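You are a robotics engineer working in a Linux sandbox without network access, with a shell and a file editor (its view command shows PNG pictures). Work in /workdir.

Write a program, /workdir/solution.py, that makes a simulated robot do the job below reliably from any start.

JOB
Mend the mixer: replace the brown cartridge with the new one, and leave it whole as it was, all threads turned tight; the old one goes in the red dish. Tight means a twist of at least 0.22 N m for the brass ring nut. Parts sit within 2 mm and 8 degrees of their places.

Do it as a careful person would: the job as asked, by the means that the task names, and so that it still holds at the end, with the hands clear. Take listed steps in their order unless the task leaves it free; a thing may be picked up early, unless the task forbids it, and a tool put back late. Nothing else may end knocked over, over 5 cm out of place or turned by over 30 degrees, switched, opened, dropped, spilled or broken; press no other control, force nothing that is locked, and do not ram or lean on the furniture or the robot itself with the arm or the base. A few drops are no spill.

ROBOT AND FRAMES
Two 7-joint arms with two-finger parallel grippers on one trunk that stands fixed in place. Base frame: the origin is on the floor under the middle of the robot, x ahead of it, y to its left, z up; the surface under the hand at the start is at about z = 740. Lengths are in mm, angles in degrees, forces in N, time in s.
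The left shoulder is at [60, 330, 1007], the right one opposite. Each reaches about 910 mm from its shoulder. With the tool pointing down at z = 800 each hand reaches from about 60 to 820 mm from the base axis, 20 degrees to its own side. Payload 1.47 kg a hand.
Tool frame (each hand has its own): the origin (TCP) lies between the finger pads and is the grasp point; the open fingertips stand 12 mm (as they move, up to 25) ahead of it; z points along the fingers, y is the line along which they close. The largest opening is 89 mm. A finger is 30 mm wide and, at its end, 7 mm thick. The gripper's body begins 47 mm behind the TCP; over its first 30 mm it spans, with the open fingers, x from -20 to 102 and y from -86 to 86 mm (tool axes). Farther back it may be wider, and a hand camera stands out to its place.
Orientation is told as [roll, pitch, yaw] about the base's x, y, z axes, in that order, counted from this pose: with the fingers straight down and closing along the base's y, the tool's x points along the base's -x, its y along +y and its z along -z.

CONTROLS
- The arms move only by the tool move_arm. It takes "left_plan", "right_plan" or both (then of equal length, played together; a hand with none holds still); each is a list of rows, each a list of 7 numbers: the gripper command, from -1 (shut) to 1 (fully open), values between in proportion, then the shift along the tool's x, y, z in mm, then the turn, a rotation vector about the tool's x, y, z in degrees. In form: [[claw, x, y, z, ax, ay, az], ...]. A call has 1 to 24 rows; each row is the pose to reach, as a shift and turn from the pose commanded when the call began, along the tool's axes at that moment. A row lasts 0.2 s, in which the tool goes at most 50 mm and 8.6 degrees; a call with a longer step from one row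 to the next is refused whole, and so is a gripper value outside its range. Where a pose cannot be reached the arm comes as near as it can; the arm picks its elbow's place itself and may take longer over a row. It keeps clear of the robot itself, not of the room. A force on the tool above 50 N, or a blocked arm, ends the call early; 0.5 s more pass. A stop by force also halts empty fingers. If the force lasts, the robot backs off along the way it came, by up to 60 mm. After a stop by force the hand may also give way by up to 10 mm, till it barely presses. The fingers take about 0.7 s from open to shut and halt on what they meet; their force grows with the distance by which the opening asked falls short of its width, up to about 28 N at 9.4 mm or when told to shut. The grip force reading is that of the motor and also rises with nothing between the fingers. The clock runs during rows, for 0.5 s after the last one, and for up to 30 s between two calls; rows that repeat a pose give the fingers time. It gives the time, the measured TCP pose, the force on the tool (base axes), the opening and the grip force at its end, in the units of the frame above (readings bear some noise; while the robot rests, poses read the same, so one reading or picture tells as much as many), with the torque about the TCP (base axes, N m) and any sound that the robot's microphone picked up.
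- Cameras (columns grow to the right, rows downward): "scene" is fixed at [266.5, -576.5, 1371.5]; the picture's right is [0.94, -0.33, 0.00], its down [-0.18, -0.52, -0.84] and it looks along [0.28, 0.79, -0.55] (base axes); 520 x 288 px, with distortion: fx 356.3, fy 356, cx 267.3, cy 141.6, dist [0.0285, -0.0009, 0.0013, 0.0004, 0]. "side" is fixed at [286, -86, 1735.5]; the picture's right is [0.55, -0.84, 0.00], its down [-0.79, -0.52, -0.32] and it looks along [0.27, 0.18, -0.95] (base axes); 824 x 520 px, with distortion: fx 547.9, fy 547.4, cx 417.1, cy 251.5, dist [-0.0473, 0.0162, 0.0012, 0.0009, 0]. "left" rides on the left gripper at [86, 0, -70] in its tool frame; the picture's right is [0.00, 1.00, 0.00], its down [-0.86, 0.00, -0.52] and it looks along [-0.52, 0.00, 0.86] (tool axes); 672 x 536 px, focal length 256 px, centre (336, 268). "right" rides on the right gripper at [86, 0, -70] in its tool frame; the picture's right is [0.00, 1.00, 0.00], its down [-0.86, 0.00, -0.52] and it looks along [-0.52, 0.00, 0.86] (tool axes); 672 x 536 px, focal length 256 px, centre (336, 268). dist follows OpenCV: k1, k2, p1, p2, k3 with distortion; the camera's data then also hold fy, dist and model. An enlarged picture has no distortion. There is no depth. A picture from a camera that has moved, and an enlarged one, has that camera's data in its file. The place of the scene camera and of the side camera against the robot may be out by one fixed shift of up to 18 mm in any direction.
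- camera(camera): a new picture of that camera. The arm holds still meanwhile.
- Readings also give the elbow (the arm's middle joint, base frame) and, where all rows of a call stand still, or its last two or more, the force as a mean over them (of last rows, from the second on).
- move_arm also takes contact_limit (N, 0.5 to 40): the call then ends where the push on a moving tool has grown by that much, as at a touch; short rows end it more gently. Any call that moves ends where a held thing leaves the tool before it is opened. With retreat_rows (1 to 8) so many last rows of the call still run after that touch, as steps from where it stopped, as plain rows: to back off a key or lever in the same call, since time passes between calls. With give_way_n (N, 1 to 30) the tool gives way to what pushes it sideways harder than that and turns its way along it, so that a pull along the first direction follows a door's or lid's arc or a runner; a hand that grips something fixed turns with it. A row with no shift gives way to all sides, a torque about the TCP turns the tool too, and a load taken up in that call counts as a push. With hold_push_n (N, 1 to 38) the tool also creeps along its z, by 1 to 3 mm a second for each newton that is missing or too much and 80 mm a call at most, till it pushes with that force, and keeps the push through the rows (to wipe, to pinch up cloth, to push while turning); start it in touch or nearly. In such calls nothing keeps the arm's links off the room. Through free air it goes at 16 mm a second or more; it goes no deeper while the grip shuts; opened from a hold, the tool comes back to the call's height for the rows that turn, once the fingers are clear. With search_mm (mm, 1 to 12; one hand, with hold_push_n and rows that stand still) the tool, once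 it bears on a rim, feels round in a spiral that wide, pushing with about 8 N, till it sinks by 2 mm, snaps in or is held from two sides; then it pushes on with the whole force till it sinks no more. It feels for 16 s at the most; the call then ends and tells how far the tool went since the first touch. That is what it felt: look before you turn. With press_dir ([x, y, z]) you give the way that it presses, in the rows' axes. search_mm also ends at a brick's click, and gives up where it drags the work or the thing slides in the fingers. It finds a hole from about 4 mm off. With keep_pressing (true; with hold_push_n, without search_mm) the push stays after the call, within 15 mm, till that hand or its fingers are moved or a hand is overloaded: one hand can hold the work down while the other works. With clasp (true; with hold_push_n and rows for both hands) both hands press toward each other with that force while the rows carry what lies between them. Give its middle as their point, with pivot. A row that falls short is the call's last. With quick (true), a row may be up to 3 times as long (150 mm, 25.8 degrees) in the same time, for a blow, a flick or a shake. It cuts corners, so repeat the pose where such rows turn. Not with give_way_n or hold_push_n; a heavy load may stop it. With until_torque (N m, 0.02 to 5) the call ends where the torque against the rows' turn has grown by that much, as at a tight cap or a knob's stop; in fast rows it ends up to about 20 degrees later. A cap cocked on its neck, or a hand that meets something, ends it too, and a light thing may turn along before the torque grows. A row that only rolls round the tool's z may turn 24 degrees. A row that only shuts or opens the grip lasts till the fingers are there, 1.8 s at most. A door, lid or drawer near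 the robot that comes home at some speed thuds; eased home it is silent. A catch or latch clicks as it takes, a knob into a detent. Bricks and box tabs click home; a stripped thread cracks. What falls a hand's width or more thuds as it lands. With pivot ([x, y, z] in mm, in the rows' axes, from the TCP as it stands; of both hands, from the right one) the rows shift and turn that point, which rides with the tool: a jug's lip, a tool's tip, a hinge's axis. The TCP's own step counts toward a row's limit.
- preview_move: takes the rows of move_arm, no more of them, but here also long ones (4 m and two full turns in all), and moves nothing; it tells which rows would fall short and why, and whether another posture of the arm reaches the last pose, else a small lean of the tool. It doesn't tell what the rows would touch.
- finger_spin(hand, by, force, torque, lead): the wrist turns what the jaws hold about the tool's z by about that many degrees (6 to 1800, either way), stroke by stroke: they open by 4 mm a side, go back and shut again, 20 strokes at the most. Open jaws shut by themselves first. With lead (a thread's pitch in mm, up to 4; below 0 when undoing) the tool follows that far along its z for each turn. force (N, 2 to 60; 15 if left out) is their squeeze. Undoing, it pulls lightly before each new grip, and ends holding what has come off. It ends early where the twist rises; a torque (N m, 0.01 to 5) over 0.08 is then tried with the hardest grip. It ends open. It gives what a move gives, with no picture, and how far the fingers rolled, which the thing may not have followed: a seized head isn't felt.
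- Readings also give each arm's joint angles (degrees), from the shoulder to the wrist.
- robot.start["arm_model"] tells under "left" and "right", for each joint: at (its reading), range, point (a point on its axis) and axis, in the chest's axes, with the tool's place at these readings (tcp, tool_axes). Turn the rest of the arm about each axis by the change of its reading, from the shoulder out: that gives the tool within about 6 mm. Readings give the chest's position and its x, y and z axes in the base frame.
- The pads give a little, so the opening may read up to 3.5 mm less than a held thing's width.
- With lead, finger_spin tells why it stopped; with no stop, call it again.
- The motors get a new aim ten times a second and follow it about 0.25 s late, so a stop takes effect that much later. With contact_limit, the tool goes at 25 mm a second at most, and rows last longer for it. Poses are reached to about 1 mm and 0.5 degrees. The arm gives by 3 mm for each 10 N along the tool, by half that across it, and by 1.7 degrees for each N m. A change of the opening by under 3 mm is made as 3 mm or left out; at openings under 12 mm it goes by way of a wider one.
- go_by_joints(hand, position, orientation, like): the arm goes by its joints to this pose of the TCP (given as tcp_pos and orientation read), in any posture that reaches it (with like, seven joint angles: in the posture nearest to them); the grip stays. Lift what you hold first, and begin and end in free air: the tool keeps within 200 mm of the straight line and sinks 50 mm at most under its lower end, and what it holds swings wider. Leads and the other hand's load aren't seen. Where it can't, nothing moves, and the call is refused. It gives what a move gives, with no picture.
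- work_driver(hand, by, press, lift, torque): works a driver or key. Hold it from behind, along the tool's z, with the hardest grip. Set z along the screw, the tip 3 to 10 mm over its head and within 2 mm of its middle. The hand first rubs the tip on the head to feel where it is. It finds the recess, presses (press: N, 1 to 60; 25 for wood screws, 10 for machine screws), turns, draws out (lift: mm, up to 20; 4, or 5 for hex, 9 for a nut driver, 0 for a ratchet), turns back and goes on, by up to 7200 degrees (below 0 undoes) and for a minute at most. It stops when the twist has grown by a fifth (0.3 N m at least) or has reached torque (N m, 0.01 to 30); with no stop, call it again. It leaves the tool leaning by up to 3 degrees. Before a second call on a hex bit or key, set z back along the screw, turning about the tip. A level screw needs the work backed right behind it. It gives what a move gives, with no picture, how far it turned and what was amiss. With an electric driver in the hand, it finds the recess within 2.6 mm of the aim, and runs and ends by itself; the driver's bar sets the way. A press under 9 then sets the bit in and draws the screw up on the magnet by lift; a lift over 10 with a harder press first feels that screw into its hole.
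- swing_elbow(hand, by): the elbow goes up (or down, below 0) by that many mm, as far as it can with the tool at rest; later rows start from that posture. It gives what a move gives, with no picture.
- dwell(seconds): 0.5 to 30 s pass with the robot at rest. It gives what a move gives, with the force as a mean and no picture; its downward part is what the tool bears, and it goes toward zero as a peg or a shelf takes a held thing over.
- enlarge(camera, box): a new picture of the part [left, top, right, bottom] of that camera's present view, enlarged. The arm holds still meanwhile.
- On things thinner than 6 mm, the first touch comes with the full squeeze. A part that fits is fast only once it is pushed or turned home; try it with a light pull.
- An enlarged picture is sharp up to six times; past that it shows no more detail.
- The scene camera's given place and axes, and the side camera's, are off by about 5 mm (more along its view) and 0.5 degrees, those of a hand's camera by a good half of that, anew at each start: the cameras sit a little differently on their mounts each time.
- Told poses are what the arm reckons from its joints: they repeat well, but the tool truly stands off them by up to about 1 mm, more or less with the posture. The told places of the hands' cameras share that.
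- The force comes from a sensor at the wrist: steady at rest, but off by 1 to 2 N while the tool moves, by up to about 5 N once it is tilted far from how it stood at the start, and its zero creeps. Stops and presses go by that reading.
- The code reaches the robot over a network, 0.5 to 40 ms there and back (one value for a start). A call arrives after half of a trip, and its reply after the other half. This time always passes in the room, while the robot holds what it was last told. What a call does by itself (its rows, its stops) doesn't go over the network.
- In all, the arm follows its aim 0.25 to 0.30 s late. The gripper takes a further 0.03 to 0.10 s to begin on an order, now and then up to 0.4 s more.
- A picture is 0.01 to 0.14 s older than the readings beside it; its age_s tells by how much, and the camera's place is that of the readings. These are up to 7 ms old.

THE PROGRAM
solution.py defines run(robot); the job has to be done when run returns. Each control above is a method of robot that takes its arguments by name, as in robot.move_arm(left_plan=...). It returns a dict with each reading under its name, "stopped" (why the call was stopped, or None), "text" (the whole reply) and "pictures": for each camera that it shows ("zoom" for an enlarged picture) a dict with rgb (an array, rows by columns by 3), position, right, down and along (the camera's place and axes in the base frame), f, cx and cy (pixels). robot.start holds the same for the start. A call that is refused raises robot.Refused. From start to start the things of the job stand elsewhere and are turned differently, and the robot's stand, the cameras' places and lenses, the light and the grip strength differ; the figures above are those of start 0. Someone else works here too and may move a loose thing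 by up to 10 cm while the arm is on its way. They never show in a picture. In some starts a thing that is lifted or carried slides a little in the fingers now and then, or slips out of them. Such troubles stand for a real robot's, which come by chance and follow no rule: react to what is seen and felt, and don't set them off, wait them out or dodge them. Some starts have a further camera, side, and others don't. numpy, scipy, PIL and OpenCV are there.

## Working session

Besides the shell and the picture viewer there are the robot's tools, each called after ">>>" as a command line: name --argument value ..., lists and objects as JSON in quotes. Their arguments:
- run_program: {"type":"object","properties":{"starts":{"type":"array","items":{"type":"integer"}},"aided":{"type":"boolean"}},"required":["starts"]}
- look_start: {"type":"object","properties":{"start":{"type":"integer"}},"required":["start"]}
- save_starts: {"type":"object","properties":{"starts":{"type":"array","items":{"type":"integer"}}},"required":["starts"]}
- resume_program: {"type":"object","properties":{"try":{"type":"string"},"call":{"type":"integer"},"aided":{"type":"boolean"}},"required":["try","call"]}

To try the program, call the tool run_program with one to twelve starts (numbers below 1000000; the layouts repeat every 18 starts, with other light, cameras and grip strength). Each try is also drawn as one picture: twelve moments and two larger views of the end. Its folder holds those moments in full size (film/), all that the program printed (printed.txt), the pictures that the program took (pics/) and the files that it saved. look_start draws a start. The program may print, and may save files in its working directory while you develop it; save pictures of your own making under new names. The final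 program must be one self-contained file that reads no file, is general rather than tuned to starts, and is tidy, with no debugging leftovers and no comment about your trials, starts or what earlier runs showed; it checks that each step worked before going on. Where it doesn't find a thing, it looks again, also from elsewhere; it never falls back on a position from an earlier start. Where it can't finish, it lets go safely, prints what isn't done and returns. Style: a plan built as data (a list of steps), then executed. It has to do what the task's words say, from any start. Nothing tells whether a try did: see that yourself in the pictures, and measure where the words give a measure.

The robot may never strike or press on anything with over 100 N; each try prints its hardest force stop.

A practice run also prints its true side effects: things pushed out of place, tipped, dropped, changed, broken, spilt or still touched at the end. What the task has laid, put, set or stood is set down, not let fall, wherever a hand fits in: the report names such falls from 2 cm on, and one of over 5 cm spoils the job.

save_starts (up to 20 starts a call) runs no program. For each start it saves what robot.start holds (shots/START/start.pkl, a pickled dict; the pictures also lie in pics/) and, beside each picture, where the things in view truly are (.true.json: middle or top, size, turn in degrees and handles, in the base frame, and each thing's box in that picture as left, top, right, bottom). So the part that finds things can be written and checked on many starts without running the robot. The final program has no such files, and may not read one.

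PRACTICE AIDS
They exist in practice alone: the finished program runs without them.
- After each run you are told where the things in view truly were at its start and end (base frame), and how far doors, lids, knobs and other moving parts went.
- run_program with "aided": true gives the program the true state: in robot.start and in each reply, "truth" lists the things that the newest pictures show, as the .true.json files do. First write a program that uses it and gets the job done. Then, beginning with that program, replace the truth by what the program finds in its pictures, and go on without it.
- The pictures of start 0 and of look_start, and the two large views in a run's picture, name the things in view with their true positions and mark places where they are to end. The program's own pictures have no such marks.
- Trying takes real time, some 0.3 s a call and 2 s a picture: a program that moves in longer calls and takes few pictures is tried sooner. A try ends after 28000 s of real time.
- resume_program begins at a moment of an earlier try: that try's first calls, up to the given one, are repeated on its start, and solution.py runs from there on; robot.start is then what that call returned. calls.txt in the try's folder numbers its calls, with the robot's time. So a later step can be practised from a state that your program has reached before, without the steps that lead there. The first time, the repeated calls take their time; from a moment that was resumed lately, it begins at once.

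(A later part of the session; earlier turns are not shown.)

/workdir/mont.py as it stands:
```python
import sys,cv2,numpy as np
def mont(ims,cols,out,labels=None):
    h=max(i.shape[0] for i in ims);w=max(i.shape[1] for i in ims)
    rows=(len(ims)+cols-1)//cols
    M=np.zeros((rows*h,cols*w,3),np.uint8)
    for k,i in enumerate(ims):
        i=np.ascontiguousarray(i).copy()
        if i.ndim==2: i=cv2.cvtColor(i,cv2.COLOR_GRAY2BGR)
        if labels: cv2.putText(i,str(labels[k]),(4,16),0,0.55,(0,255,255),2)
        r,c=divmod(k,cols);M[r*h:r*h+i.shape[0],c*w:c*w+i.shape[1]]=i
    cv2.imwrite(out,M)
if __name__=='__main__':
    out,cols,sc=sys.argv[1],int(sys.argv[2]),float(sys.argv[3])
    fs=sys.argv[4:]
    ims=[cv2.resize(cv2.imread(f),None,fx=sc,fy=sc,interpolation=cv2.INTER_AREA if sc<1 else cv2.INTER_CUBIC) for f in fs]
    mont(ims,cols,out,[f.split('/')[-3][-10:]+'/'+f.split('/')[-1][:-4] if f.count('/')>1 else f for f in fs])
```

```bash
cd /workdir; awk '/unscrew the ring nut/{f=1} /put the old cartridge/{f=0} f' runs/018_start35/trace.txt | cut -c1-200 | tail -42; ls runs/018_start17 runs/018_start17/pics | head -30; head -20 runs/018_start17/calls.txt | cut -c1-200; cat lib.py | head -60
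```

```text
 184  324.8       find_on_tap(ring nut, P[676.4, 139.6, 857.0, 180.0, 0.0]) -> (0.84, P[677.9, 140.0, 852.4, -177.9, 0.0])
 184  324.8     = inspect_tap -> 
 184  324.8   locate(ring nut)
 184  324.8   parking(ring nut) -> list288
 184  324.8   choose(ring nut, list288) -> Move(33 left hold P[0.0, -0.0, 31.6, 90.0, 180.0] -> P[703.4, 388.1, 749.0, 180.0, 0.0])
 184  324.8   pick(ring nut, Move(33 left hold P[0.0, -0.0, 31.6, 90.0, 180.0] -> P[703.4, 388.1, 749.0, 180.0, 0.0]))
 184  324.8     inspect_tap()
 185  327.0       travel(left, T[677.9, 140.0, 940.0, 7.9, 0.0, 0.0], 89.00) -> None at T[677.8, 139.8, 939.9, 8.1, -0.1, 0.0] w 88.9 F [0.5, 0.0, 0.0] tw 0.02 poppop
 186  327.0       find_flat(BLOCK, P[677.9, 140.0, 857.0, 180.0, 0.0], 12, 6) -> (0.89, P[676.5, 139.6, 857.0, 180.0, 0.0])
 187  327.0       find_on_tap(ring nut, P[676.5, 139.6, 857.0, 180.0, 0.0]) -> (0.83, P[677.9, 139.9, 852.4, -177.7, 0.0])
 187  327.0     = inspect_tap -> 
 188  331.4     travel(left, T[677.9, 139.9, 939.5, 92.3, -0.0, 0.0], 60.60) -> None at T[678.1, 140.2, 939.8, 92.2, 0.0, 0.0] w 60.8 F [0.7, 0.1, -0.3] tw 0.03 poppop
 188  331.4     settle(left, T[677.9, 139.9, 939.5, 92.3, -0.0, 0.0], 1.20) -> None at T[678.1, 140.2, 939.8, 92.2, 0.0, 0.0] w 60.8 F [0.7, 0.1, -0.3] tw 0.03 poppop
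 189  334.3     touch(left, T[677.9, 139.9, 884.0, 92.3, -0.0, 0.0], 5, 5) -> False at T[677.7, 139.9, 884.0, 92.1, 0.0, 0.1] w 60.8 F [0.8, 0.4, -0.2] tw 0.02 poppop
 189  334.3     settle(left, T[677.9, 139.9, 884.0, 92.3, -0.0, 0.0]) -> None at T[677.7, 139.9, 884.0, 92.1, 0.0, 0.1] w 60.8 F [0.8, 0.4, -0.2] tw 0.02 poppop
 190  335.6     grip(left, 0) -> None at T[677.3, 140.1, 884.2, 92.1, 0.0, 0.2] w 38.0 F [-2.7, 1.0, 0.6] tw 0.03 poppop
 190  335.6     unscrew(ring nut)
 193  338.2       grip(left, 52.60) -> None at T[677.6, 140.1, 884.3, 92.1, 0.0, -0.2] w 52.8 F [0.7, 0.1, -0.3] tw 0.03 poppop
 195  340.4       settle(left, T[677.9, 139.9, 884.0, 2.3, 0.0, 0.0]) -> None at T[678.1, 139.8, 884.4, 2.2, -0.1, -0.0] w 52.8 F [0.8, 0.2, -0.3] tw 0.02 poppop
 196  341.5       grip(left, 0) -> None at T[678.0, 139.8, 884.5, 2.2, 0.0, 0.1] w 38.5 F [0.6, 0.4, -0.2] tw 0.02 poppop
 196  341.5       regrip_nut(ring nut, 30) -> 0.02 at T[678.0, 139.8, 884.5, 2.2, 0.0, 0.1] w 38.5 F [0.6, 0.4, -0.2] tw 0.02 poppop
 197  343.0       turn_nut(ring nut, 20, 5) -> None at T[678.0, 139.9, 884.5, 22.3, 0.0, 0.1] w 38.5 F [0.5, 0.3, -0.4] tw 0.03 poppop
 199  348.2       turn_nut(ring nut, 280, 14) -> None at T[677.5, 139.9, 884.8, -57.8, -0.2, -0.1] w 38.5 F [0.3, -0.4, -0.2] tw 0.02 poppop
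 200  348.9     lift(left, ring nut, 50.90)
 201  352.1       touch(left, T[677.9, 139.9, 939.6, -57.7, 0.0, 0.0], 7, 4) -> False at T[678.1, 139.9, 940.3, -58.0, -0.2, -0.0] w 38.5 F [0.7, 0.2, -1.0] tw 0.00 poppop
 202  352.1       find_in_hand(P[678.4, 140.0, 909.0, 122.2, 0.0]) -> (0.81, P[679.3, 137.6, 907.2, 122.7, 1.0])
 202  352.1       look_in_hand(left) -> True hold T[1.9, -0.2, 33.1, 179.3, 0.8, 0.1]
 202  352.1     = lift -> True
 202  352.1   = pick -> True
 202  352.1   put(left)
 202  352.1     parking(ring nut) -> list288
 203  356.8     travel(left, T[702.6, 389.9, 817.1, -60.7, 0.8, 0.1]) -> None at T[702.0, 389.4, 817.2, -60.6, 0.7, 0.2] w 38.5 F [0.6, 0.2, -0.7] tw 0.04 poppop
 204  356.8     find_in_hand(P[702.9, 387.6, 784.1, 120.1, 0.2]) -> (0.80, P[702.6, 388.0, 784.4, 121.0, 0.9])
 204  356.8     look_in_hand(left) -> True hold P[2.0, -0.2, 32.8, -1.6, 179.7]
 204  356.8     parking(ring nut) -> list288
 206  362.1     touch(left, P[702.6, 390.0, 770.7, 118.4, 179.7], 3, 2.50) -> True at T[702.8, 390.1, 779.7, -61.5, -0.2, 0.2] w 38.5 F [0.4, 0.4, 0.2] tw 0.03 poppop
 206  362.1     lower(left, T[702.6, 390.0, 781.7, -61.6, -0.2, 0.2], 4) -> -2.04 at T[702.8, 390.1, 779.7, -61.5, -0.2, 0.2] w 38.5 F [0.4, 0.4, 0.2] tw 0.03 poppop
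 206  362.1     release(left, P[703.4, 388.1, 749.0, 120.0, 0.0])
 207  363.2       grip(left, 60.60) -> None at T[702.8, 390.1, 779.7, -61.5, -0.2, 0.2] w 60.8 F [0.6, 0.3, 0.0] tw 0.03 poppop
 209  364.1     find_part(ring nut, P[703.4, 388.1, 749.0, 120.0, 0.0]) -> (0.88, P[703.0, 390.2, 748.5, 118.7, 0.1])
 209  364.1   = put -> True
 209  364.1   locate(ring nut)
runs/018_start17:
calls.txt
film
film.png
log.pkl
pics
printed.txt
solution.py
trace.txt

runs/018_start17/pics:
000_left.json
000_left.png
000_right.json
000_right.png
000_scene.json
000_scene.png
000_side.json
000_side.png
006_left.json
006_left.png
008_zoom.json
008_zoom.png
011_zoom.json
011_zoom.png
013_zoom.json
013_zoom.png
016_zoom.json
016_zoom.png
018_zoom.json
1 5.0 s go_by_joints
2 7.1 s go_by_joints
3 11.8 s move_arm
4 11.8 s camera
5 14.1 s move_arm
6 14.1 s enlarge
7 19.1 s move_arm
8 19.1 s enlarge
9 24.0 s move_arm
10 24.0 s enlarge
11 28.4 s move_arm
12 28.4 s enlarge
13 33.4 s move_arm
14 33.4 s enlarge
15 38.6 s move_arm
16 38.6 s enlarge
17 44.5 s move_arm
18 44.5 s camera
19 45.7 s move_arm
20 45.8 s camera
import glob as _g
for _f in sorted(_g.glob('/workdir/src/[a-h]*_*.py')): exec(compile(open(_f).read(),_f,'exec'))
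import pickle,json,sys
from mont import mont
import common
np.set_printoptions(precision=2,suppress=True,linewidth=200)
CAL=pickle.load(open('/workdir/cal010.pkl','rb'))
def view_of(s,mount,side='left'):
    p=common.load_pic(s['file']);l=s['last'];o=l[side+'_orientation']
    return View(p,tool_pose(l[side+'_tcp_pos'],o[2],o[1],o[0]),mount,l[side+'_width'])
_M={}
def mount010(st):
    if st not in _M:
        import t_cal
        S=[s for s in common.shots(f'010_start{st}') if s['tag']=='cal']
        c=np.array(common.truth(st)['chrome dome cover']['centre']);D=[t_cal.dots(common.load_pic(s['file']),c)[0] for s in S]
        V=[view_of(s,CAMERA_MOUNT) for s in S]
        def res(x):
            r=[]
            for v,d in zip(V,D):
                v.mount=moved(CAMERA_MOUNT,x[:3],x[3:6]);r+=list((v.project(x[6:].reshape(2,3))-np.array(d)).ravel()/v.focal*130)
            return np.r_[np.array(r)/0.2,x[:3]/2.5,x[3:6]/.3,(x[8]-904.2)/.05,(x[11]-904.2)/.05]
        x=least_squares(res,np.r_[np.zeros(6),c[0]-10,c[1]+6,904,c[0]-10,c[1]-6,904]).x
        _M[st]=moved(CAMERA_MOUNT,x[:3],x[3:6])
    return _M[st]
try: _M.update(pickle.load(open('/workdir/mounts.pkl','rb')))
except Exception: pass
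def draw(v,items,scale=1):
    im=np.ascontiguousarray(v.rgb[:,:,::-1].astype(np.uint8))
    if scale!=1: im=cv2.resize(im,None,fx=scale,fy=scale,interpolation=cv2.INTER_CUBIC if scale>1 else cv2.INTER_AREA)
    for shape,frame in items:
        if frame is None: continue
        P,n=v.edge_points(shape,frame,max(.7,4/scale/v.scale(place_of(frame))));sh=v.shows(P)
        for (x,y),k in zip((v.project(P)+.5)*scale-.5,sh):
            if abs(x)<5000 and abs(y)<5000: cv2.circle(im,(int(x*16),int(y*16)),14,(0,255,0) if k else (255,0,255),-1,cv2.LINE_AA,4)
    return im
NAMES={'chrome mixer lever':('LEVER',13),'chrome dome cover':('DOME',10),'brass ring nut':('NUT',11.5),'brown cartridge':('CARTRIDGE',38),'new cartridge':('CARTRIDGE',38)}
def truth_frame(t):
    n=t['name'];yaw=t['yaw']-90;c=np.array(t['centre'],float)
    if 'lever' in n: c=c-level(yaw,31.2)
    c[2]=t['foot_top_z'][0]
    return pose(c,yaw)
KINDS={'chrome mixer lever':LEVER_KIND,'chrome dome cover':DOME_KIND,'brass ring nut':NUT_KIND,'brown cartridge':CARTRIDGE_KIND,'new cartridge':CARTRIDGE_KIND}
lies=lambda f:attitude(f)==LYING
```

```bash
cd /workdir; awk '/unscrew the ring nut/{f=1} /put the old cartridge/{f=0} f' runs/018_start35/trace.txt | cut -c1-200 | head -75 | grep -v "grip(\|settle("; python - <<'E'
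import pickle
L=pickle.load(open('/workdir/runs/018_start17/log.pkl','rb'))
print(len(L)); print(L[4][0],L[4][1],{k:(v if k!='text' else v[:300]) for k,v in L[4][2].items()})
E
cat runs/018_start17/pics/006_left.json; ls runs/018_start17/pics | wc -l; grep -c "camera\|enlarge" runs/018_start17/calls.txt; sed -n 1,40p common.py
```

```text
 129  232.7 carry_out(unscrew the ring nut)
 129  232.7   locate(ring nut)
 129  232.7   locate(ring nut)
 129  232.7   parking(ring nut) -> list288
 129  232.7   choose(ring nut, list288) -> Move(33 left hold P[0.0, 0.0, 35.0, 90.0, 180.0] -> P[703.4, 388.1, 749.0, 180.0, 0.0])
 129  232.7   pick(ring nut, Move(33 left hold P[0.0, 0.0, 35.0, 90.0, 180.0] -> P[703.4, 388.1, 749.0, 180.0, 0.0]))
 129  232.7     inspect_tap()
 131  241.0       travel(left, T[677.1, 139.6, 940.0, 7.9, 0.0, 0.0], 89.00) -> None at T[678.5, 141.4, 940.5, 7.9, 0.2, -0.2] w 88.9 F [0.6, 0.0, -0.3] tw 0.02 poppop
 132  241.0       find_flat(BLOCK, P[677.1, 139.6, 857.0, -180.0, 0.0], 12, 6) -> (0.91, P[676.4, 139.7, 857.0, 179.9, 0.0])
 133  241.0       find_on_tap(ring nut, P[676.4, 139.7, 857.0, 179.9, 0.0]) -> (0.78, P[677.6, 139.9, 847.6, 179.7, 0.0])
 133  241.0     = inspect_tap -> 
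 135  246.2     travel(left, T[677.6, 139.9, 938.1, 89.7, -0.0, 0.0], 60.60) -> None at T[677.0, 140.0, 938.2, 89.8, -0.2, 0.1] w 60.8 F [0.7, 0.2, -0.2] tw 0.02 poppop
 136  249.1     touch(left, T[677.6, 139.9, 882.6, 89.7, -0.0, 0.0], 5, 5) -> False at T[677.4, 140.0, 882.6, 89.8, -0.1, 0.1] w 60.8 F [0.6, 0.0, 0.0] tw 0.02 poppop
 137  250.4     unscrew(ring nut)
 143  256.6       regrip_nut(ring nut, 30) -> 0.03 at T[677.4, 139.7, 883.7, -0.5, -0.0, 0.1] w 38.5 F [0.6, -0.1, 0.0] tw 0.04 poppop
 144  258.1       turn_nut(ring nut, 20, 5) -> None at T[677.4, 139.8, 883.7, 19.3, 0.1, 0.1] w 38.5 F [0.5, -0.3, 0.2] tw -0.01 poppop
 146  263.3       turn_nut(ring nut, 280, 14) -> None at T[677.2, 139.6, 884.9, -60.3, -0.1, -0.0] w 38.5 F [-0.4, 0.7, -1.1] tw 0.01 poppop
 152  271.5       regrip_nut(ring nut, 30) -> 0.04 at T[677.5, 139.6, 883.4, -0.2, 0.2, 0.0] w 38.5 F [0.8, 0.0, 0.0] tw 0.03 poppop
 153  273.0       turn_nut(ring nut, 20, 5) -> None at T[677.5, 139.7, 883.5, 19.9, 0.2, 0.0] w 38.5 F [0.7, 0.2, -0.2] tw 0.02 poppop
 155  278.2       turn_nut(ring nut, 280, 14) -> None at T[677.0, 139.8, 884.7, -60.3, -0.1, -0.0] w 38.0 F [0.2, -0.5, -0.6] tw 0.02 poppop
 161  286.1       regrip_nut(ring nut, 30) -> 0.02 at T[677.3, 139.8, 884.0, -0.3, 0.1, -0.1] w 38.0 F [0.8, 0.0, 0.0] tw 0.02 poppop
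 162  287.6       turn_nut(ring nut, 20, 5) -> None at T[677.3, 139.8, 884.1, 19.5, 0.1, -0.1] w 38.0 F [0.2, 0.1, 0.2] tw 0.02 poppop
 164  292.9       turn_nut(ring nut, 280, 14) -> None at T[677.0, 139.7, 885.0, -60.1, -0.2, 0.0] w 38.0 F [-0.1, 0.1, -0.4] tw 0.06 poppop
 174  303.9       regrip_nut(ring nut, 30) -> 0.02 at T[677.7, 139.7, 884.2, -0.2, 0.1, 0.1] w 38.0 F [0.6, 0.2, -0.2] tw 0.01 poppop
 175  305.4       turn_nut(ring nut, 20, 5) -> None at T[677.6, 139.9, 884.3, 20.1, -0.1, 0.2] w 38.0 F [0.4, 2.3, 0.3] tw 0.00 poppop
 177  310.6       turn_nut(ring nut, 280, 14) -> None at T[677.3, 138.8, 885.7, -60.0, 0.1, 0.1] w 38.0 F [0.8, 0.1, -0.8] tw 0.02 poppop
 178  311.3     lift(left, ring nut, 51.50)
 179  314.0       STOP stopped in row 12 (left hand): the held thing left the tool; the commanded pose is now the measured one
 179  314.0       touch(left, T[677.6, 139.9, 940.4, -60.0, 0.0, 0.0], 7, 4) -> True at T[678.2, 139.1, 936.7, -60.1, 0.1, 0.2] w 0.0 F [0.2, 0.0, -0.3] tw 0.03 poppop
 180  314.9     !! lift: Trouble('the ring nut slipped out of the fingers')
 180  314.9   !! pick: Trouble('the ring nut slipped out of the fingers')
 180  314.9   locate(ring nut)
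 180  314.9     inspect_tap()
 182  324.8       travel(left, T[677.6, 139.9, 940.0, 7.9, 0.0, 0.0], 89.00) -> None at T[677.8, 139.8, 939.9, 8.0, -0.1, 0.0] w 88.9 F [0.6, 0.1, 0.0] tw 0.03 poppop
 183  324.8       find_flat(BLOCK, P[677.6, 139.9, 857.0, 179.9, 0.0], 12, 6) -> (0.89, P[676.4, 139.6, 857.0, 180.0, 0.0])
 184  324.8       find_on_tap(ring nut, P[676.4, 139.6, 857.0, 180.0, 0.0]) -> (0.84, P[677.9, 140.0, 852.4, -177.9, 0.0])
 184  324.8     = inspect_tap -> 
 184  324.8   locate(ring nut)
 184  324.8   parking(ring nut) -> list288
 184  324.8   choose(ring nut, list288) -> Move(33 left hold P[0.0, -0.0, 31.6, 90.0, 180.0] -> P[703.4, 388.1, 749.0, 180.0, 0.0])
 184  324.8   pick(ring nut, Move(33 left hold P[0.0, -0.0, 31.6, 90.0, 180.0] -> P[703.4, 388.1, 749.0, 180.0, 0.0]))
 184  324.8     inspect_tap()
 185  327.0       travel(left, T[677.9, 140.0, 940.0, 7.9, 0.0, 0.0], 89.00) -> None at T[677.8, 139.8, 939.9, 8.1, -0.1, 0.0] w 88.9 F [0.5, 0.0, 0.0] tw 0.02 poppop
 186  327.0       find_flat(BLOCK, P[677.9, 140.0, 857.0, 180.0, 0.0], 12, 6) -> (0.89, P[676.5, 139.6, 857.0, 180.0, 0.0])
 187  327.0       find_on_tap(ring nut, P[676.5, 139.6, 857.0, 180.0, 0.0]) -> (0.83, P[677.9, 139.9, 852.4, -177.7, 0.0])
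 187  327.0     = inspect_tap -> 
 188  331.4     travel(left, T[677.9, 139.9, 939.5, 92.3, -0.0, 0.0], 60.60) -> None at T[678.1, 140.2, 939.8, 92.2, 0.0, 0.0] w 60.8 F [0.7, 0.1, -0.3] tw 0.03 poppop
 189  334.3     touch(left, T[677.9, 139.9, 884.0, 92.3, -0.0, 0.0], 5, 5) -> False at T[677.7, 139.9, 884.0, 92.1, 0.0, 0.1] w 60.8 F [0.8, 0.4, -0.2] tw 0.02 poppop
 190  335.6     unscrew(ring nut)
 196  341.5       regrip_nut(ring nut, 30) -> 0.02 at T[678.0, 139.8, 884.5, 2.2, 0.0, 0.1] w 38.5 F [0.6, 0.4, -0.2] tw 0.02 poppop
 197  343.0       turn_nut(ring nut, 20, 5) -> None at T[678.0, 139.9, 884.5, 22.3, 0.0, 0.1] w 38.5 F [0.5, 0.3, -0.4] tw 0.03 poppop
 199  348.2       turn_nut(ring nut, 280, 14) -> None at T[677.5, 139.9, 884.8, -57.8, -0.2, -0.1] w 38.5 F [0.3, -0.4, -0.2] tw 0.02 poppop
344
camera {'camera': 'left'} {'stopped': None, 'text': 'taken', 'taken': '', 'pictures': {'left': {'position': array([ 592.9,  120.2, 1029. ]), 'right': array([-0.2264,  0.974 ,  0.0013]), 'down': array([0.8359, 0.1937, 0.5135]), 'along': array([ 0.4999,  0.1173, -0.8581]), 'f': 256.5, 'cx': 336.0, 'cy': 268.0, 'age_s': 0.042}}}
{"position": [592.9, 120.2, 1029.0], "right": [-0.2264, 0.974, 0.0013], "down": [0.8359, 0.1937, 0.5135], "along": [0.4999, 0.1173, -0.8581], "f": 256.5, "cx": 336.0, "cy": 268.0, "age_s": 0.042}202
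97
import pickle,json,glob,numpy as np,cv2
from base import *
def load_pic(png):
    d=json.load(open(png[:-4]+'.json'))
    d={k:(np.array(v,float) if isinstance(v,list) else v) for k,v in d.items()}
    d['rgb']=cv2.imread(png)[:,:,::-1].copy()
    return d
def start(i): return pickle.load(open(f'shots/{i}/start.pkl','rb'))
def truth(i):
    T={}
    for f in glob.glob(f'shots/{i}/pics/*.true.json'):
        for t in json.load(open(f))['things']:
            if 'centre' in t or t['name'] not in T: T[t['name']]=t
    return T

def shots(run):
    """yield (tag, picture, reply) for every picture in a run"""
    L=pickle.load(open(f'runs/{run}/log.pkl','rb'))
    files={}
    for f in sorted(glob.glob(f'runs/{run}/pics/*.json')):
        if f.endswith('.true.json'): continue
        d=json.load(open(f)); files.setdefault((f.split('_')[-1][:-5],tuple(d['position']),d['f'],d['cx'],d['cy'],d['age_s']),f[:-5]+'.png')
    out=[];last=None
    for i,(n,kw,r) in enumerate(L):
        if 'left_tcp_pos' in r: last=r
        for c,p in r['pictures'].items():
            k=(c,tuple(np.round(p['position'],4).tolist()),p['f'],p['cx'],p['cy'],p['age_s'])
            if k in files: out.append(dict(i=i,cam=c,tag=kw.get('tag',''),file=files[k],rep=r,last=last))
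    return out
def tmap(rep): return {t['name']:t for t in rep.get('truth',[]) if 'centre' in t}
```

```bash
cd /workdir; cat mock.py; cat fuzz.py; cat fuzz2.py; cat t33.py
```

```text
import os,sys,time
exec(open("lib.py").read())
G=globals()
class Refused(Exception): pass
class Mock:
    Refused=Refused
    def __init__(s,st,new=None,dish=None):
        s.start=dict(common.start(st));T=common.truth(st);ax=T['chrome dome cover']['centre']
        s.tap=pose((ax[0],ax[1],RIM),180);s.board=s.tap@pose((22,0,BOARD-RIM))
        s.dish=pose((ax[0]-52,ax[1]-212,BOARD),0) if dish is None else dish
        R=Room();s.P={p.name:raised(s.tap,p.kind.seat) for p in R.parts.values()};s.K={p.name:p.kind for p in R.parts.values()}
        t=T['new cartridge'];c=np.array(t['centre'],float)
        if t['tilt']>45:
            a={4:0,8:5,17:-19}[st];s.P['new cartridge']=pose(c-level(a,38),a,90)@pose(yaw=100);s.P['new cartridge'][2,3]=TABLE+17.5
        else: s.P['new cartridge']=truth_frame(t)
        if new is not None: s.P['new cartridge']=new
        s.room=R;R.tap,R.board,R.dish=s.tap,s.board,s.dish
        s.arm={k:Arm(s,k) for k in('left','right')};s.cmd={k:a.tool for k,a in s.arm.items()};s.w={k:89. for k in s.arm};s.held={k:None for k in s.arm}
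        s.wr={k:a.wrist for k,a in s.arm.items()};s.t=0;s.turned=0;s.notes=[];s.picks=0;s.push=0
    def rep(s,stopped=None,heard=None):
        r={'stopped':stopped,'t':s.t}
        if heard: r['heard']=heard
        for k in s.arm:
            r[k+'_tcp_pos']=place_of(s.cmd[k]).tolist();r[k+'_orientation']=tool_angles(s.cmd[k])[::-1].tolist();r[k+'_width']=s.w[k]
            r[k+'_ft_force']=[0,0,0];r[k+'_ft_torque']=[0,0,max(0,-s.turned)*.03*(s.held[k] is not None and 'nut' in s.held[k][0])];r[k+'_joint angles']=[0]*6+[s.wr[k]-176]
        return r
    def move_arm(s,left_plan=None,right_plan=None,contact_limit=None,until_torque=None):
        k='left' if left_plan else 'right';rows=left_plan or right_plan;assert len(rows)<=24
        base=prev=s.cmd[k];s.t+=.5
        for r in rows:
            ch=moved(np.eye(4),r[1:4],r[4:]);g=base@ch;tb=turn_between(prev,g);a=np.linalg.norm(tb)
            if np.linalg.norm(place_of(g)-place_of(prev))>50 or a>(24 if abs(tb@g[:3,2])>a*.999 else 8.6): raise Refused(f'step {place_of(g)-place_of(prev)} {a}')
            s.t+=.2;st,w,b=s.arm[k].posture(g)
            if st>648 or b<30: s.notes.append(f'reach {k} {place_of(g)} {st:.0f} {b:.0f}')
            s.wr[k]+=wrap(w-s.wr[k])
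            if not -2<s.wr[k]<358: s.notes.append(f'wrist {k} {s.wr[k]:.0f}')
            want=(r[0]+1)/2*89
            if s.held[k] and want>s.w[k]: s.held[k]=None
            if not s.held[k]:
                s.w[k]=want
                for n,F in s.P.items():
                    K=s.K[n]
                    if want<1 and np.linalg.norm(apply(F,(0,0,K.height*.42 if attitude(F) else K.tips))-apply(g,(0,0,24.5)))<(30 if attitude(F) else 19 if F[2,3]<790 else 9): s.held[k]=(n,inverse(g)@F);s.w[k]=2*K.radius if lies(F) and apply(inverse(F)@g,(0,0,24.5))[2]<30 else K.width;s.picks+='nut' not in n;break
            if s.held[k]:
                n,h=s.held[k];F=g@h;K=s.K[n];on=apart(F,s.tap)<4
                if 'nut' in n and on and F[2,3]<RIM+1.5:
                    s.turned=min(1080,s.turned+wrap(heading(g)-heading(prev)))
                    if s.turned<1080 and g[2,3]>prev[2,3]+2: return s.rep()
                    if until_torque and s.turned<-4: s.cmd[k]=g;s.P[n]=F;return s.rep('torque as much as was asked')
                fl=RIM+K.rest if on else s.room.floor(place_of(F))+K.resting(attitude(F))[2,3]
                if contact_limit and F[2,3]<fl and g[2,3]<prev[2,3]:
                    s.cmd[k]=raised(g,fl-F[2,3]);s.P[n]=s.cmd[k]@h;return s.rep('as much as was asked')
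                s.P[n]=F
            elif want<29 and g[2,3]<prev[2,3] and not contact_limit: return s.rep(heard='snap')
            s.cmd[k]=prev=g
        return s.rep()
    def go_by_joints(s,hand,position,orientation,like):
        s.cmd[hand]=tool_pose(position,*orientation[::-1]);s.wr[hand]=30;return s.rep()
    def camera(s,camera): return {'pictures':{camera:s.start['pictures'][camera]}}
    def enlarge(s,camera,box): return {'pictures':{'zoom':s.start['pictures'][camera]}}
M=None
def near(F,g,d=12,a=20): return np.linalg.norm(place_of(F)-place_of(g))<d
def find_board(v): return .9,M.board
def find_dish(v,b): return .9,M.dish
def find_flat(v,*a): return .9,M.tap
def find_seated(v,sh,g,*a,**k): return .9,g
def find_on_tap(v,p,tap): return (.9,tap) if p is None else (.9*near(M.P[p.name],p.pose),M.P[p.name])
def find_part(v,p,g):
    F=M.P[p.name];K=p.kind
    if attitude(F): F=(K.footing(F) if lies(F) else pose(place_of(K.footing(F)),heading(K.footing(g))))@K.resting(attitude(F))
    return .9*near(F,g)*(attitude(F)==attitude(g)),F
def find_in_hand(v,k,e): return .9,e
def candidates(v,p,how,around,room): return [M.P[p.name]] if np.abs(place_of(M.P[p.name])-around)[:2].max()<210 else []
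View.refine=lambda s,sh,f,*a,**k:f
exec(open('devlog.py').read())
def go(st,**k):
    global M
    M=Mock(st,**k);t0=time.time();os.chdir('/tmp')
    try: run(M)
    finally: os.chdir('/workdir')
    print(st,'t %.0f'%M.t,'cpu %.0f'%(time.time()-t0),'picks',M.picks,M.notes[:3],flush=True)
if __name__=='__main__':
    for st in map(int,sys.argv[1:]): go(st)
exec(open('mock.py').read().split("if __name__")[0])
import io,contextlib
def trial(seed):
    global M
    rng=np.random.default_rng(seed);st=int(rng.integers(18));T=common.truth(st);ax=np.array(T['chrome dome cover']['centre'],float)
    d=T.get('red dish');dish=pose((*(d.get('centre') or d['top'])[:2],BOARD),d['yaw']+90)
    for _ in range(200):
        m=Mock(st,dish=dish);R=m.room;p=R.parts['new'];f=m.P['new cartridge']
        sh=level(rng.uniform(0,360),rng.uniform(20,100))
        if rng.random()<.4 or lies(f):
            a=rng.uniform(0,360) if not lies(f) else axis_heading(f)+rng.uniform(-30,30)
            f=pose(place_of(f)+sh,a,90)@pose(yaw=rng.uniform(0,360));fl=R.floor(apply(f,[(0,0,0),(0,0,30)]));f[2,3]=fl[0]+17.5
        else:
            f=pose(place_of(f)+sh,rng.uniform(0,360));fl=R.floor(place_of(f)+level(np.arange(0,360,90),12));f[2,3]=fl[0]
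        if np.ptp(fl)>0 or fl[0] not in (TABLE,BOARD): continue
        p.pose=None;P=apply(f,part_points(p.kind))*(1,1,0)+(0,0,BOARD)
        if min(t.gap(P).min() for t in R.things(p,False))>3 and P[:,0].max()<ax[0]+215: break
    M=Mock(st,new=f,dish=dish);os.makedirs(f'/tmp/fz{seed}',exist_ok=True);os.chdir(f'/tmp/fz{seed}');o=io.StringIO();t0=time.time()
    try:
        with contextlib.redirect_stdout(o): run(M)
    finally: os.chdir('/workdir')
    L=o.getvalue().strip().split('\n')
    print(seed,'st',st,'lying' if lies(f) else 'stand',np.round(place_of(f)-ax)[:2],round(axis_heading(f)) if lies(f) else '','t %.0f cpu %.0f picks %d'%(M.t,time.time()-t0,M.picks),M.notes[:1],'OK' if L[-1].startswith('The mixer') else 'FAIL',set(L[:-1]) or '',flush=True)
for seed in eval(sys.argv[1]): trial(seed)
# rings tumbled to random places before they are fitted
exec(open('mock.py').read().split("if __name__")[0])
import io,contextlib
def tumble(job,part):
    R=job.room;K=part.kind;rng=RNG;last=place_of(part.pose);part.pose=None
    for _ in range(500):
        how=int(rng.integers(1,3));xy=place_of(R.tap)+level(rng.uniform(0,360),rng.uniform(50,170))
        f=pose(xy*(1,1,0),rng.uniform(0,360))@K.resting(how)
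        fl=R.floor(apply(f,part_points(K)))
        if np.ptp(fl)>0: continue
        f[2,3]+=fl[0];P=apply(f,part_points(K))
        if min(t.gap(P).min() for t in R.things(part,False))>1: break
    M.P[part.name]=f;part.last_place=place_of(R.tap)+(0,50,0)
    INFO.append((part.name,how,np.round(place_of(f)-place_of(R.tap))[:2].tolist(),round(axis_heading(f)) if how==1 else '',fl[0]))
PLAN.insert(7,Step('tumble',tumble,('dome',)))
def trial(seed):
    global M,RNG,INFO
    RNG=rng=np.random.default_rng(seed);st=int(rng.choice([0,1,2,3,5,6,7,9,10,11,12,13,14,15,16]));T=common.truth(st);INFO=[]
    PLAN[7].parts=(['dome','nut'][seed%2],)
    d=T.get('red dish');dish=pose((*(d.get('centre') or d['top'])[:2],BOARD),d['yaw']+90)
    M=Mock(st,dish=dish);os.makedirs(f'/tmp/fz{seed}',exist_ok=True);os.chdir(f'/tmp/fz{seed}');o=io.StringIO();t0=time.time()
    try:
        with contextlib.redirect_stdout(o): run(M)
    finally: os.chdir('/workdir')
    L=o.getvalue().strip().split('\n')
    print(seed,'st',st,np.round(M.tap[:2,3]),*INFO,'t %.0f cpu %.0f picks %d'%(M.t,time.time()-t0,M.picks),M.notes[:1],'OK' if L[-1].startswith('The mixer') else 'FAIL',set(L[:-1]) or '',flush=True)
for seed in eval(sys.argv[1]): trial(seed)
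# redo all lying-cartridge close looks with the round model
import sys
RUNS=sys.argv[1:]
for r in RUNS:
    sys.argv=['',r,'0']
    exec(open('t30.py').read().rsplit("if __name__",1)[0])
    out=[]
    for l in T:
        m=re.search(r'(\d+) .*find_part\((.*? cartridge), P(\[.*?\])\) -> \((.*?), P(\[.*?\])',l)
        if m and eval(m[3])[4]>45:
            part=next(p for p in Room().parts.values() if p.name==m[2]);sc,f=find_part(getview(int(m[1])),part,parse(m[3]));o=parse(m[5])
            out.append('%s>%.2f(%.1f,%.1f)'%(m[4],sc,apart(f,o),wrap(axis_heading(f)-axis_heading(o))))
    print(r,*out,flush=True)
```

```bash
cd /workdir; for r in runs/01[24568]*; do grep -H -B3 "pick -> False" $r/trace.txt | grep "find_part\|touch" | cut -c1-210; done | head -40
```

```text
runs/012_start17/trace.txt-  27   61.3     touch(left, T[779.2, 47.4, 778.3, 161.6, 18.0, 0.0], 5, 5) -> False at T[779.2, 47.1, 778.4, 161.4, 18.4, -0.3] w 56.8 F [0.1, -0.1, -0.1] tw 0.01 
runs/012_start17/trace.txt-  28   61.3     find_part(new cartridge, P[770.5, 50.3, 757.1, -18.4, 90.1]) -> (0.53, P[770.5, 49.8, 757.0, -17.4, 90.1])
runs/012_start17/trace.txt-  39   81.2     find_part(new cartridge, P[771.3, 49.9, 757.4, -18.4, 90.1]) -> (0.54, P[770.2, 50.0, 757.2, -17.3, 90.1])
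runs/012_start17/trace.txt-  49  100.1     find_part(new cartridge, P[771.9, 50.0, 757.4, -18.4, 90.1]) -> (0.55, P[770.3, 50.1, 757.1, -17.4, 90.1])
runs/012_start17/trace.txt-  62  122.9     touch(left, T[778.9, 47.4, 778.3, 161.5, 18.0, 0.0], 5, 5) -> False at T[778.7, 47.7, 777.7, 161.3, 18.1, 0.0] w 56.8 F [0.3, -0.1, -0.1] tw 0.01 
runs/012_start17/trace.txt-  63  122.9     find_part(new cartridge, P[770.2, 50.3, 757.1, -18.5, 90.1]) -> (0.52, P[770.5, 49.5, 757.0, -17.0, 90.1])
runs/012_start17/trace.txt-  75  145.7     touch(left, T[779.3, 47.4, 778.3, 161.6, 18.0, 0.0], 5, 5) -> False at T[779.1, 47.6, 777.3, 161.7, 18.1, -0.1] w 56.8 F [0.4, -0.3, 0.3] tw 0.02 
runs/012_start17/trace.txt-  76  145.7     find_part(new cartridge, P[770.6, 50.3, 757.2, -18.4, 90.1]) -> (0.54, P[770.6, 49.8, 757.0, -17.0, 90.1])
runs/012_start17/trace.txt-  87  164.8     find_part(new cartridge, P[771.1, 49.9, 757.4, -18.5, 90.1]) -> (0.54, P[770.2, 50.1, 757.2, -17.4, 90.1])
runs/012_start17/trace.txt-  98  186.0     touch(left, T[779.2, 47.6, 778.2, 161.6, 18.0, 0.0], 5, 5) -> False at T[778.8, 48.0, 777.4, 161.9, 18.2, -0.1] w 56.8 F [0.2, -0.3, 0.2] tw 0.02 
runs/012_start17/trace.txt-  99  186.0     find_part(new cartridge, P[770.5, 50.5, 757.1, -18.4, 90.1]) -> (0.55, P[770.4, 49.8, 756.9, -17.0, 90.1])
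runs/012_start17/trace.txt- 110  205.9     find_part(new cartridge, P[771.1, 50.2, 757.4, -18.4, 90.1]) -> (0.55, P[770.3, 50.1, 757.2, -17.3, 90.1])
runs/012_start17/trace.txt- 122  228.3     touch(left, T[779.1, 47.6, 778.3, 162.6, 18.0, 0.0], 5, 5) -> False at T[779.6, 47.7, 778.3, 162.3, 18.1, 0.0] w 56.8 F [-0.1, -0.2, 0.3] tw 0.01 
runs/012_start17/trace.txt- 123  228.3     find_part(new cartridge, P[770.3, 50.3, 757.2, -17.4, 90.1]) -> (0.53, P[770.5, 50.0, 757.1, -17.2, 90.1])
runs/012_start17/trace.txt- 135  250.7     touch(left, T[778.9, 47.4, 778.3, 161.5, 18.0, 0.0], 5, 5) -> False at T[779.5, 47.2, 778.9, 161.5, 18.1, -0.1] w 56.8 F [0.1, -0.4, 0.5] tw 0.03 
runs/012_start17/trace.txt- 136  250.7     find_part(new cartridge, P[770.3, 50.3, 757.1, -18.5, 90.1]) -> (0.54, P[770.6, 49.8, 757.0, -17.4, 90.1])
runs/012_start17/trace.txt- 428  750.9     find_part(dome, P[731.4, 388.5, 749.0, -0.0, 0.0]) -> (0.18, P[738.3, 392.3, 749.0, -0.0, 0.0])
runs/015_start22/trace.txt-  29   63.2     touch(left, T[792.4, 6.6, 777.0, -176.6, 20.5, 12.8], 5, 5) -> False at T[792.5, 6.5, 777.3, -176.5, 20.6, 12.8] w 56.7 F [0.2, 0.5, 0.6] tw -0.05 
runs/015_start22/trace.txt-  30   63.2     find_part(new cartridge, P[784.2, 2.5, 757.0, -1.2, 90.1]) -> (0.00, P[783.8, 2.5, 756.7, -1.4, 90.1])
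runs/015_start22/trace.txt-  40   84.7     find_part(new cartridge, P[784.1, 2.0, 757.3, -1.5, 90.1]) -> (0.00, P[783.9, 2.6, 756.9, -1.3, 90.1])
runs/015_start22/trace.txt-  50  105.7     find_part(new cartridge, P[783.5, 1.7, 757.2, -1.6, 90.1]) -> (0.00, P[784.2, 2.6, 756.9, -1.2, 90.1])
runs/015_start22/trace.txt-  60  128.6     find_part(new cartridge, P[783.7, 1.9, 757.3, -1.4, 90.1]) -> (0.00, P[784.4, 2.4, 757.1, -1.3, 90.1])
runs/015_start22/trace.txt-  70  150.4     find_part(new cartridge, P[783.9, 1.8, 757.2, -1.5, 90.1]) -> (0.00, P[784.3, 2.6, 756.9, -1.2, 90.1])
runs/016_start23/trace.txt- 172  290.5     find_part(ring nut, P[481.2, 290.8, 748.6, -59.2, 0.1]) -> (0.05, P[482.1, 301.0, 748.6, -62.1, 0.1])
runs/016_start25/trace.txt- 267  459.5     find_part(lever, P[577.8, 368.2, 749.1, -179.4, 0.0]) -> (0.00, P[568.9, 369.3, 749.1, -80.5, 0.0])
runs/016_start27/trace.txt-  30   61.0     find_part(new cartridge, P[702.5, -62.4, 748.9, 123.8, 0.1]) -> (0.69, P[701.9, -62.3, 748.9, 36.9, 0.1])
runs/016_start30/trace.txt- 299  562.4     find_part(dome, P[653.0, 113.9, 749.0, -180.0, 0.0]) -> (0.07, P[660.8, 104.3, 749.0, -180.0, 0.0])
runs/016_start34/trace.txt- 254  441.4     find_part(dome, P[480.1, 388.9, 749.0, 180.0, 0.0]) -> (0.11, P[470.7, 381.9, 749.0, 180.0, 0.0])
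runs/016_start35/trace.txt- 388  662.8     touch(left, T[576.3, 285.6, 777.3, 29.4, 0.0, 0.0], 5, 5) -> False at T[575.7, 285.8, 777.1, 29.5, 0.2, 0.0] w 68.9 F [0.6, 0.3, -0.1] tw 0.03 poppopthudthud
runs/016_start35/trace.txt- 389  662.8     find_part(dome, P[576.3, 285.6, 748.9, 179.4, 0.0]) -> (0.40, P[581.5, 286.5, 748.9, 179.4, 0.0])
runs/016_start35/trace.txt- 442  721.9     find_part(dome, P[575.2, 286.4, 749.1, 180.0, 0.0]) -> (0.44, P[578.6, 288.4, 749.1, 180.0, 0.0])
runs/016_start40/trace.txt- 294  540.3     find_part(dome, P[580.8, -87.8, 749.1, 180.0, 0.0]) -> (0.08, P[571.5, -86.9, 749.1, -180.0, 0.0])
runs/018_start17/trace.txt- 323  567.6     find_part(lever, P[730.7, 313.2, 749.1, -179.5, 0.0]) -> (0.00, P[719.5, 319.7, 749.1, 55.1, 0.0])
runs/018_start35/trace.txt-  55  105.1     touch(left, T[627.8, 315.7, 789.9, -125.7, -44.6, 8.4], 5, 5) -> False at T[627.6, 315.1, 788.9, -125.8, -44.7, 8.7] w 56.7 F [-1.2, 1.1, 1.1] tw 0.19 
runs/018_start35/trace.txt-  56  105.1     find_part(new cartridge, P[610.8, 280.9, 766.4, 60.3, 89.9]) -> (0.38, P[610.2, 280.5, 766.5, 59.0, 90.0])
runs/018_start4/trace.txt- 229  406.8     find_part(ring nut, P[734.1, 390.3, 748.6, -58.7, 0.1]) -> (0.16, P[743.9, 389.4, 748.6, -43.2, 0.0])
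runs/018_start4/trace.txt- 229  406.8     find_part(ring nut, P[734.1, 390.3, 771.6, 121.3, 179.9]) -> (0.15, P[743.9, 389.0, 771.6, 121.3, 180.0])
```

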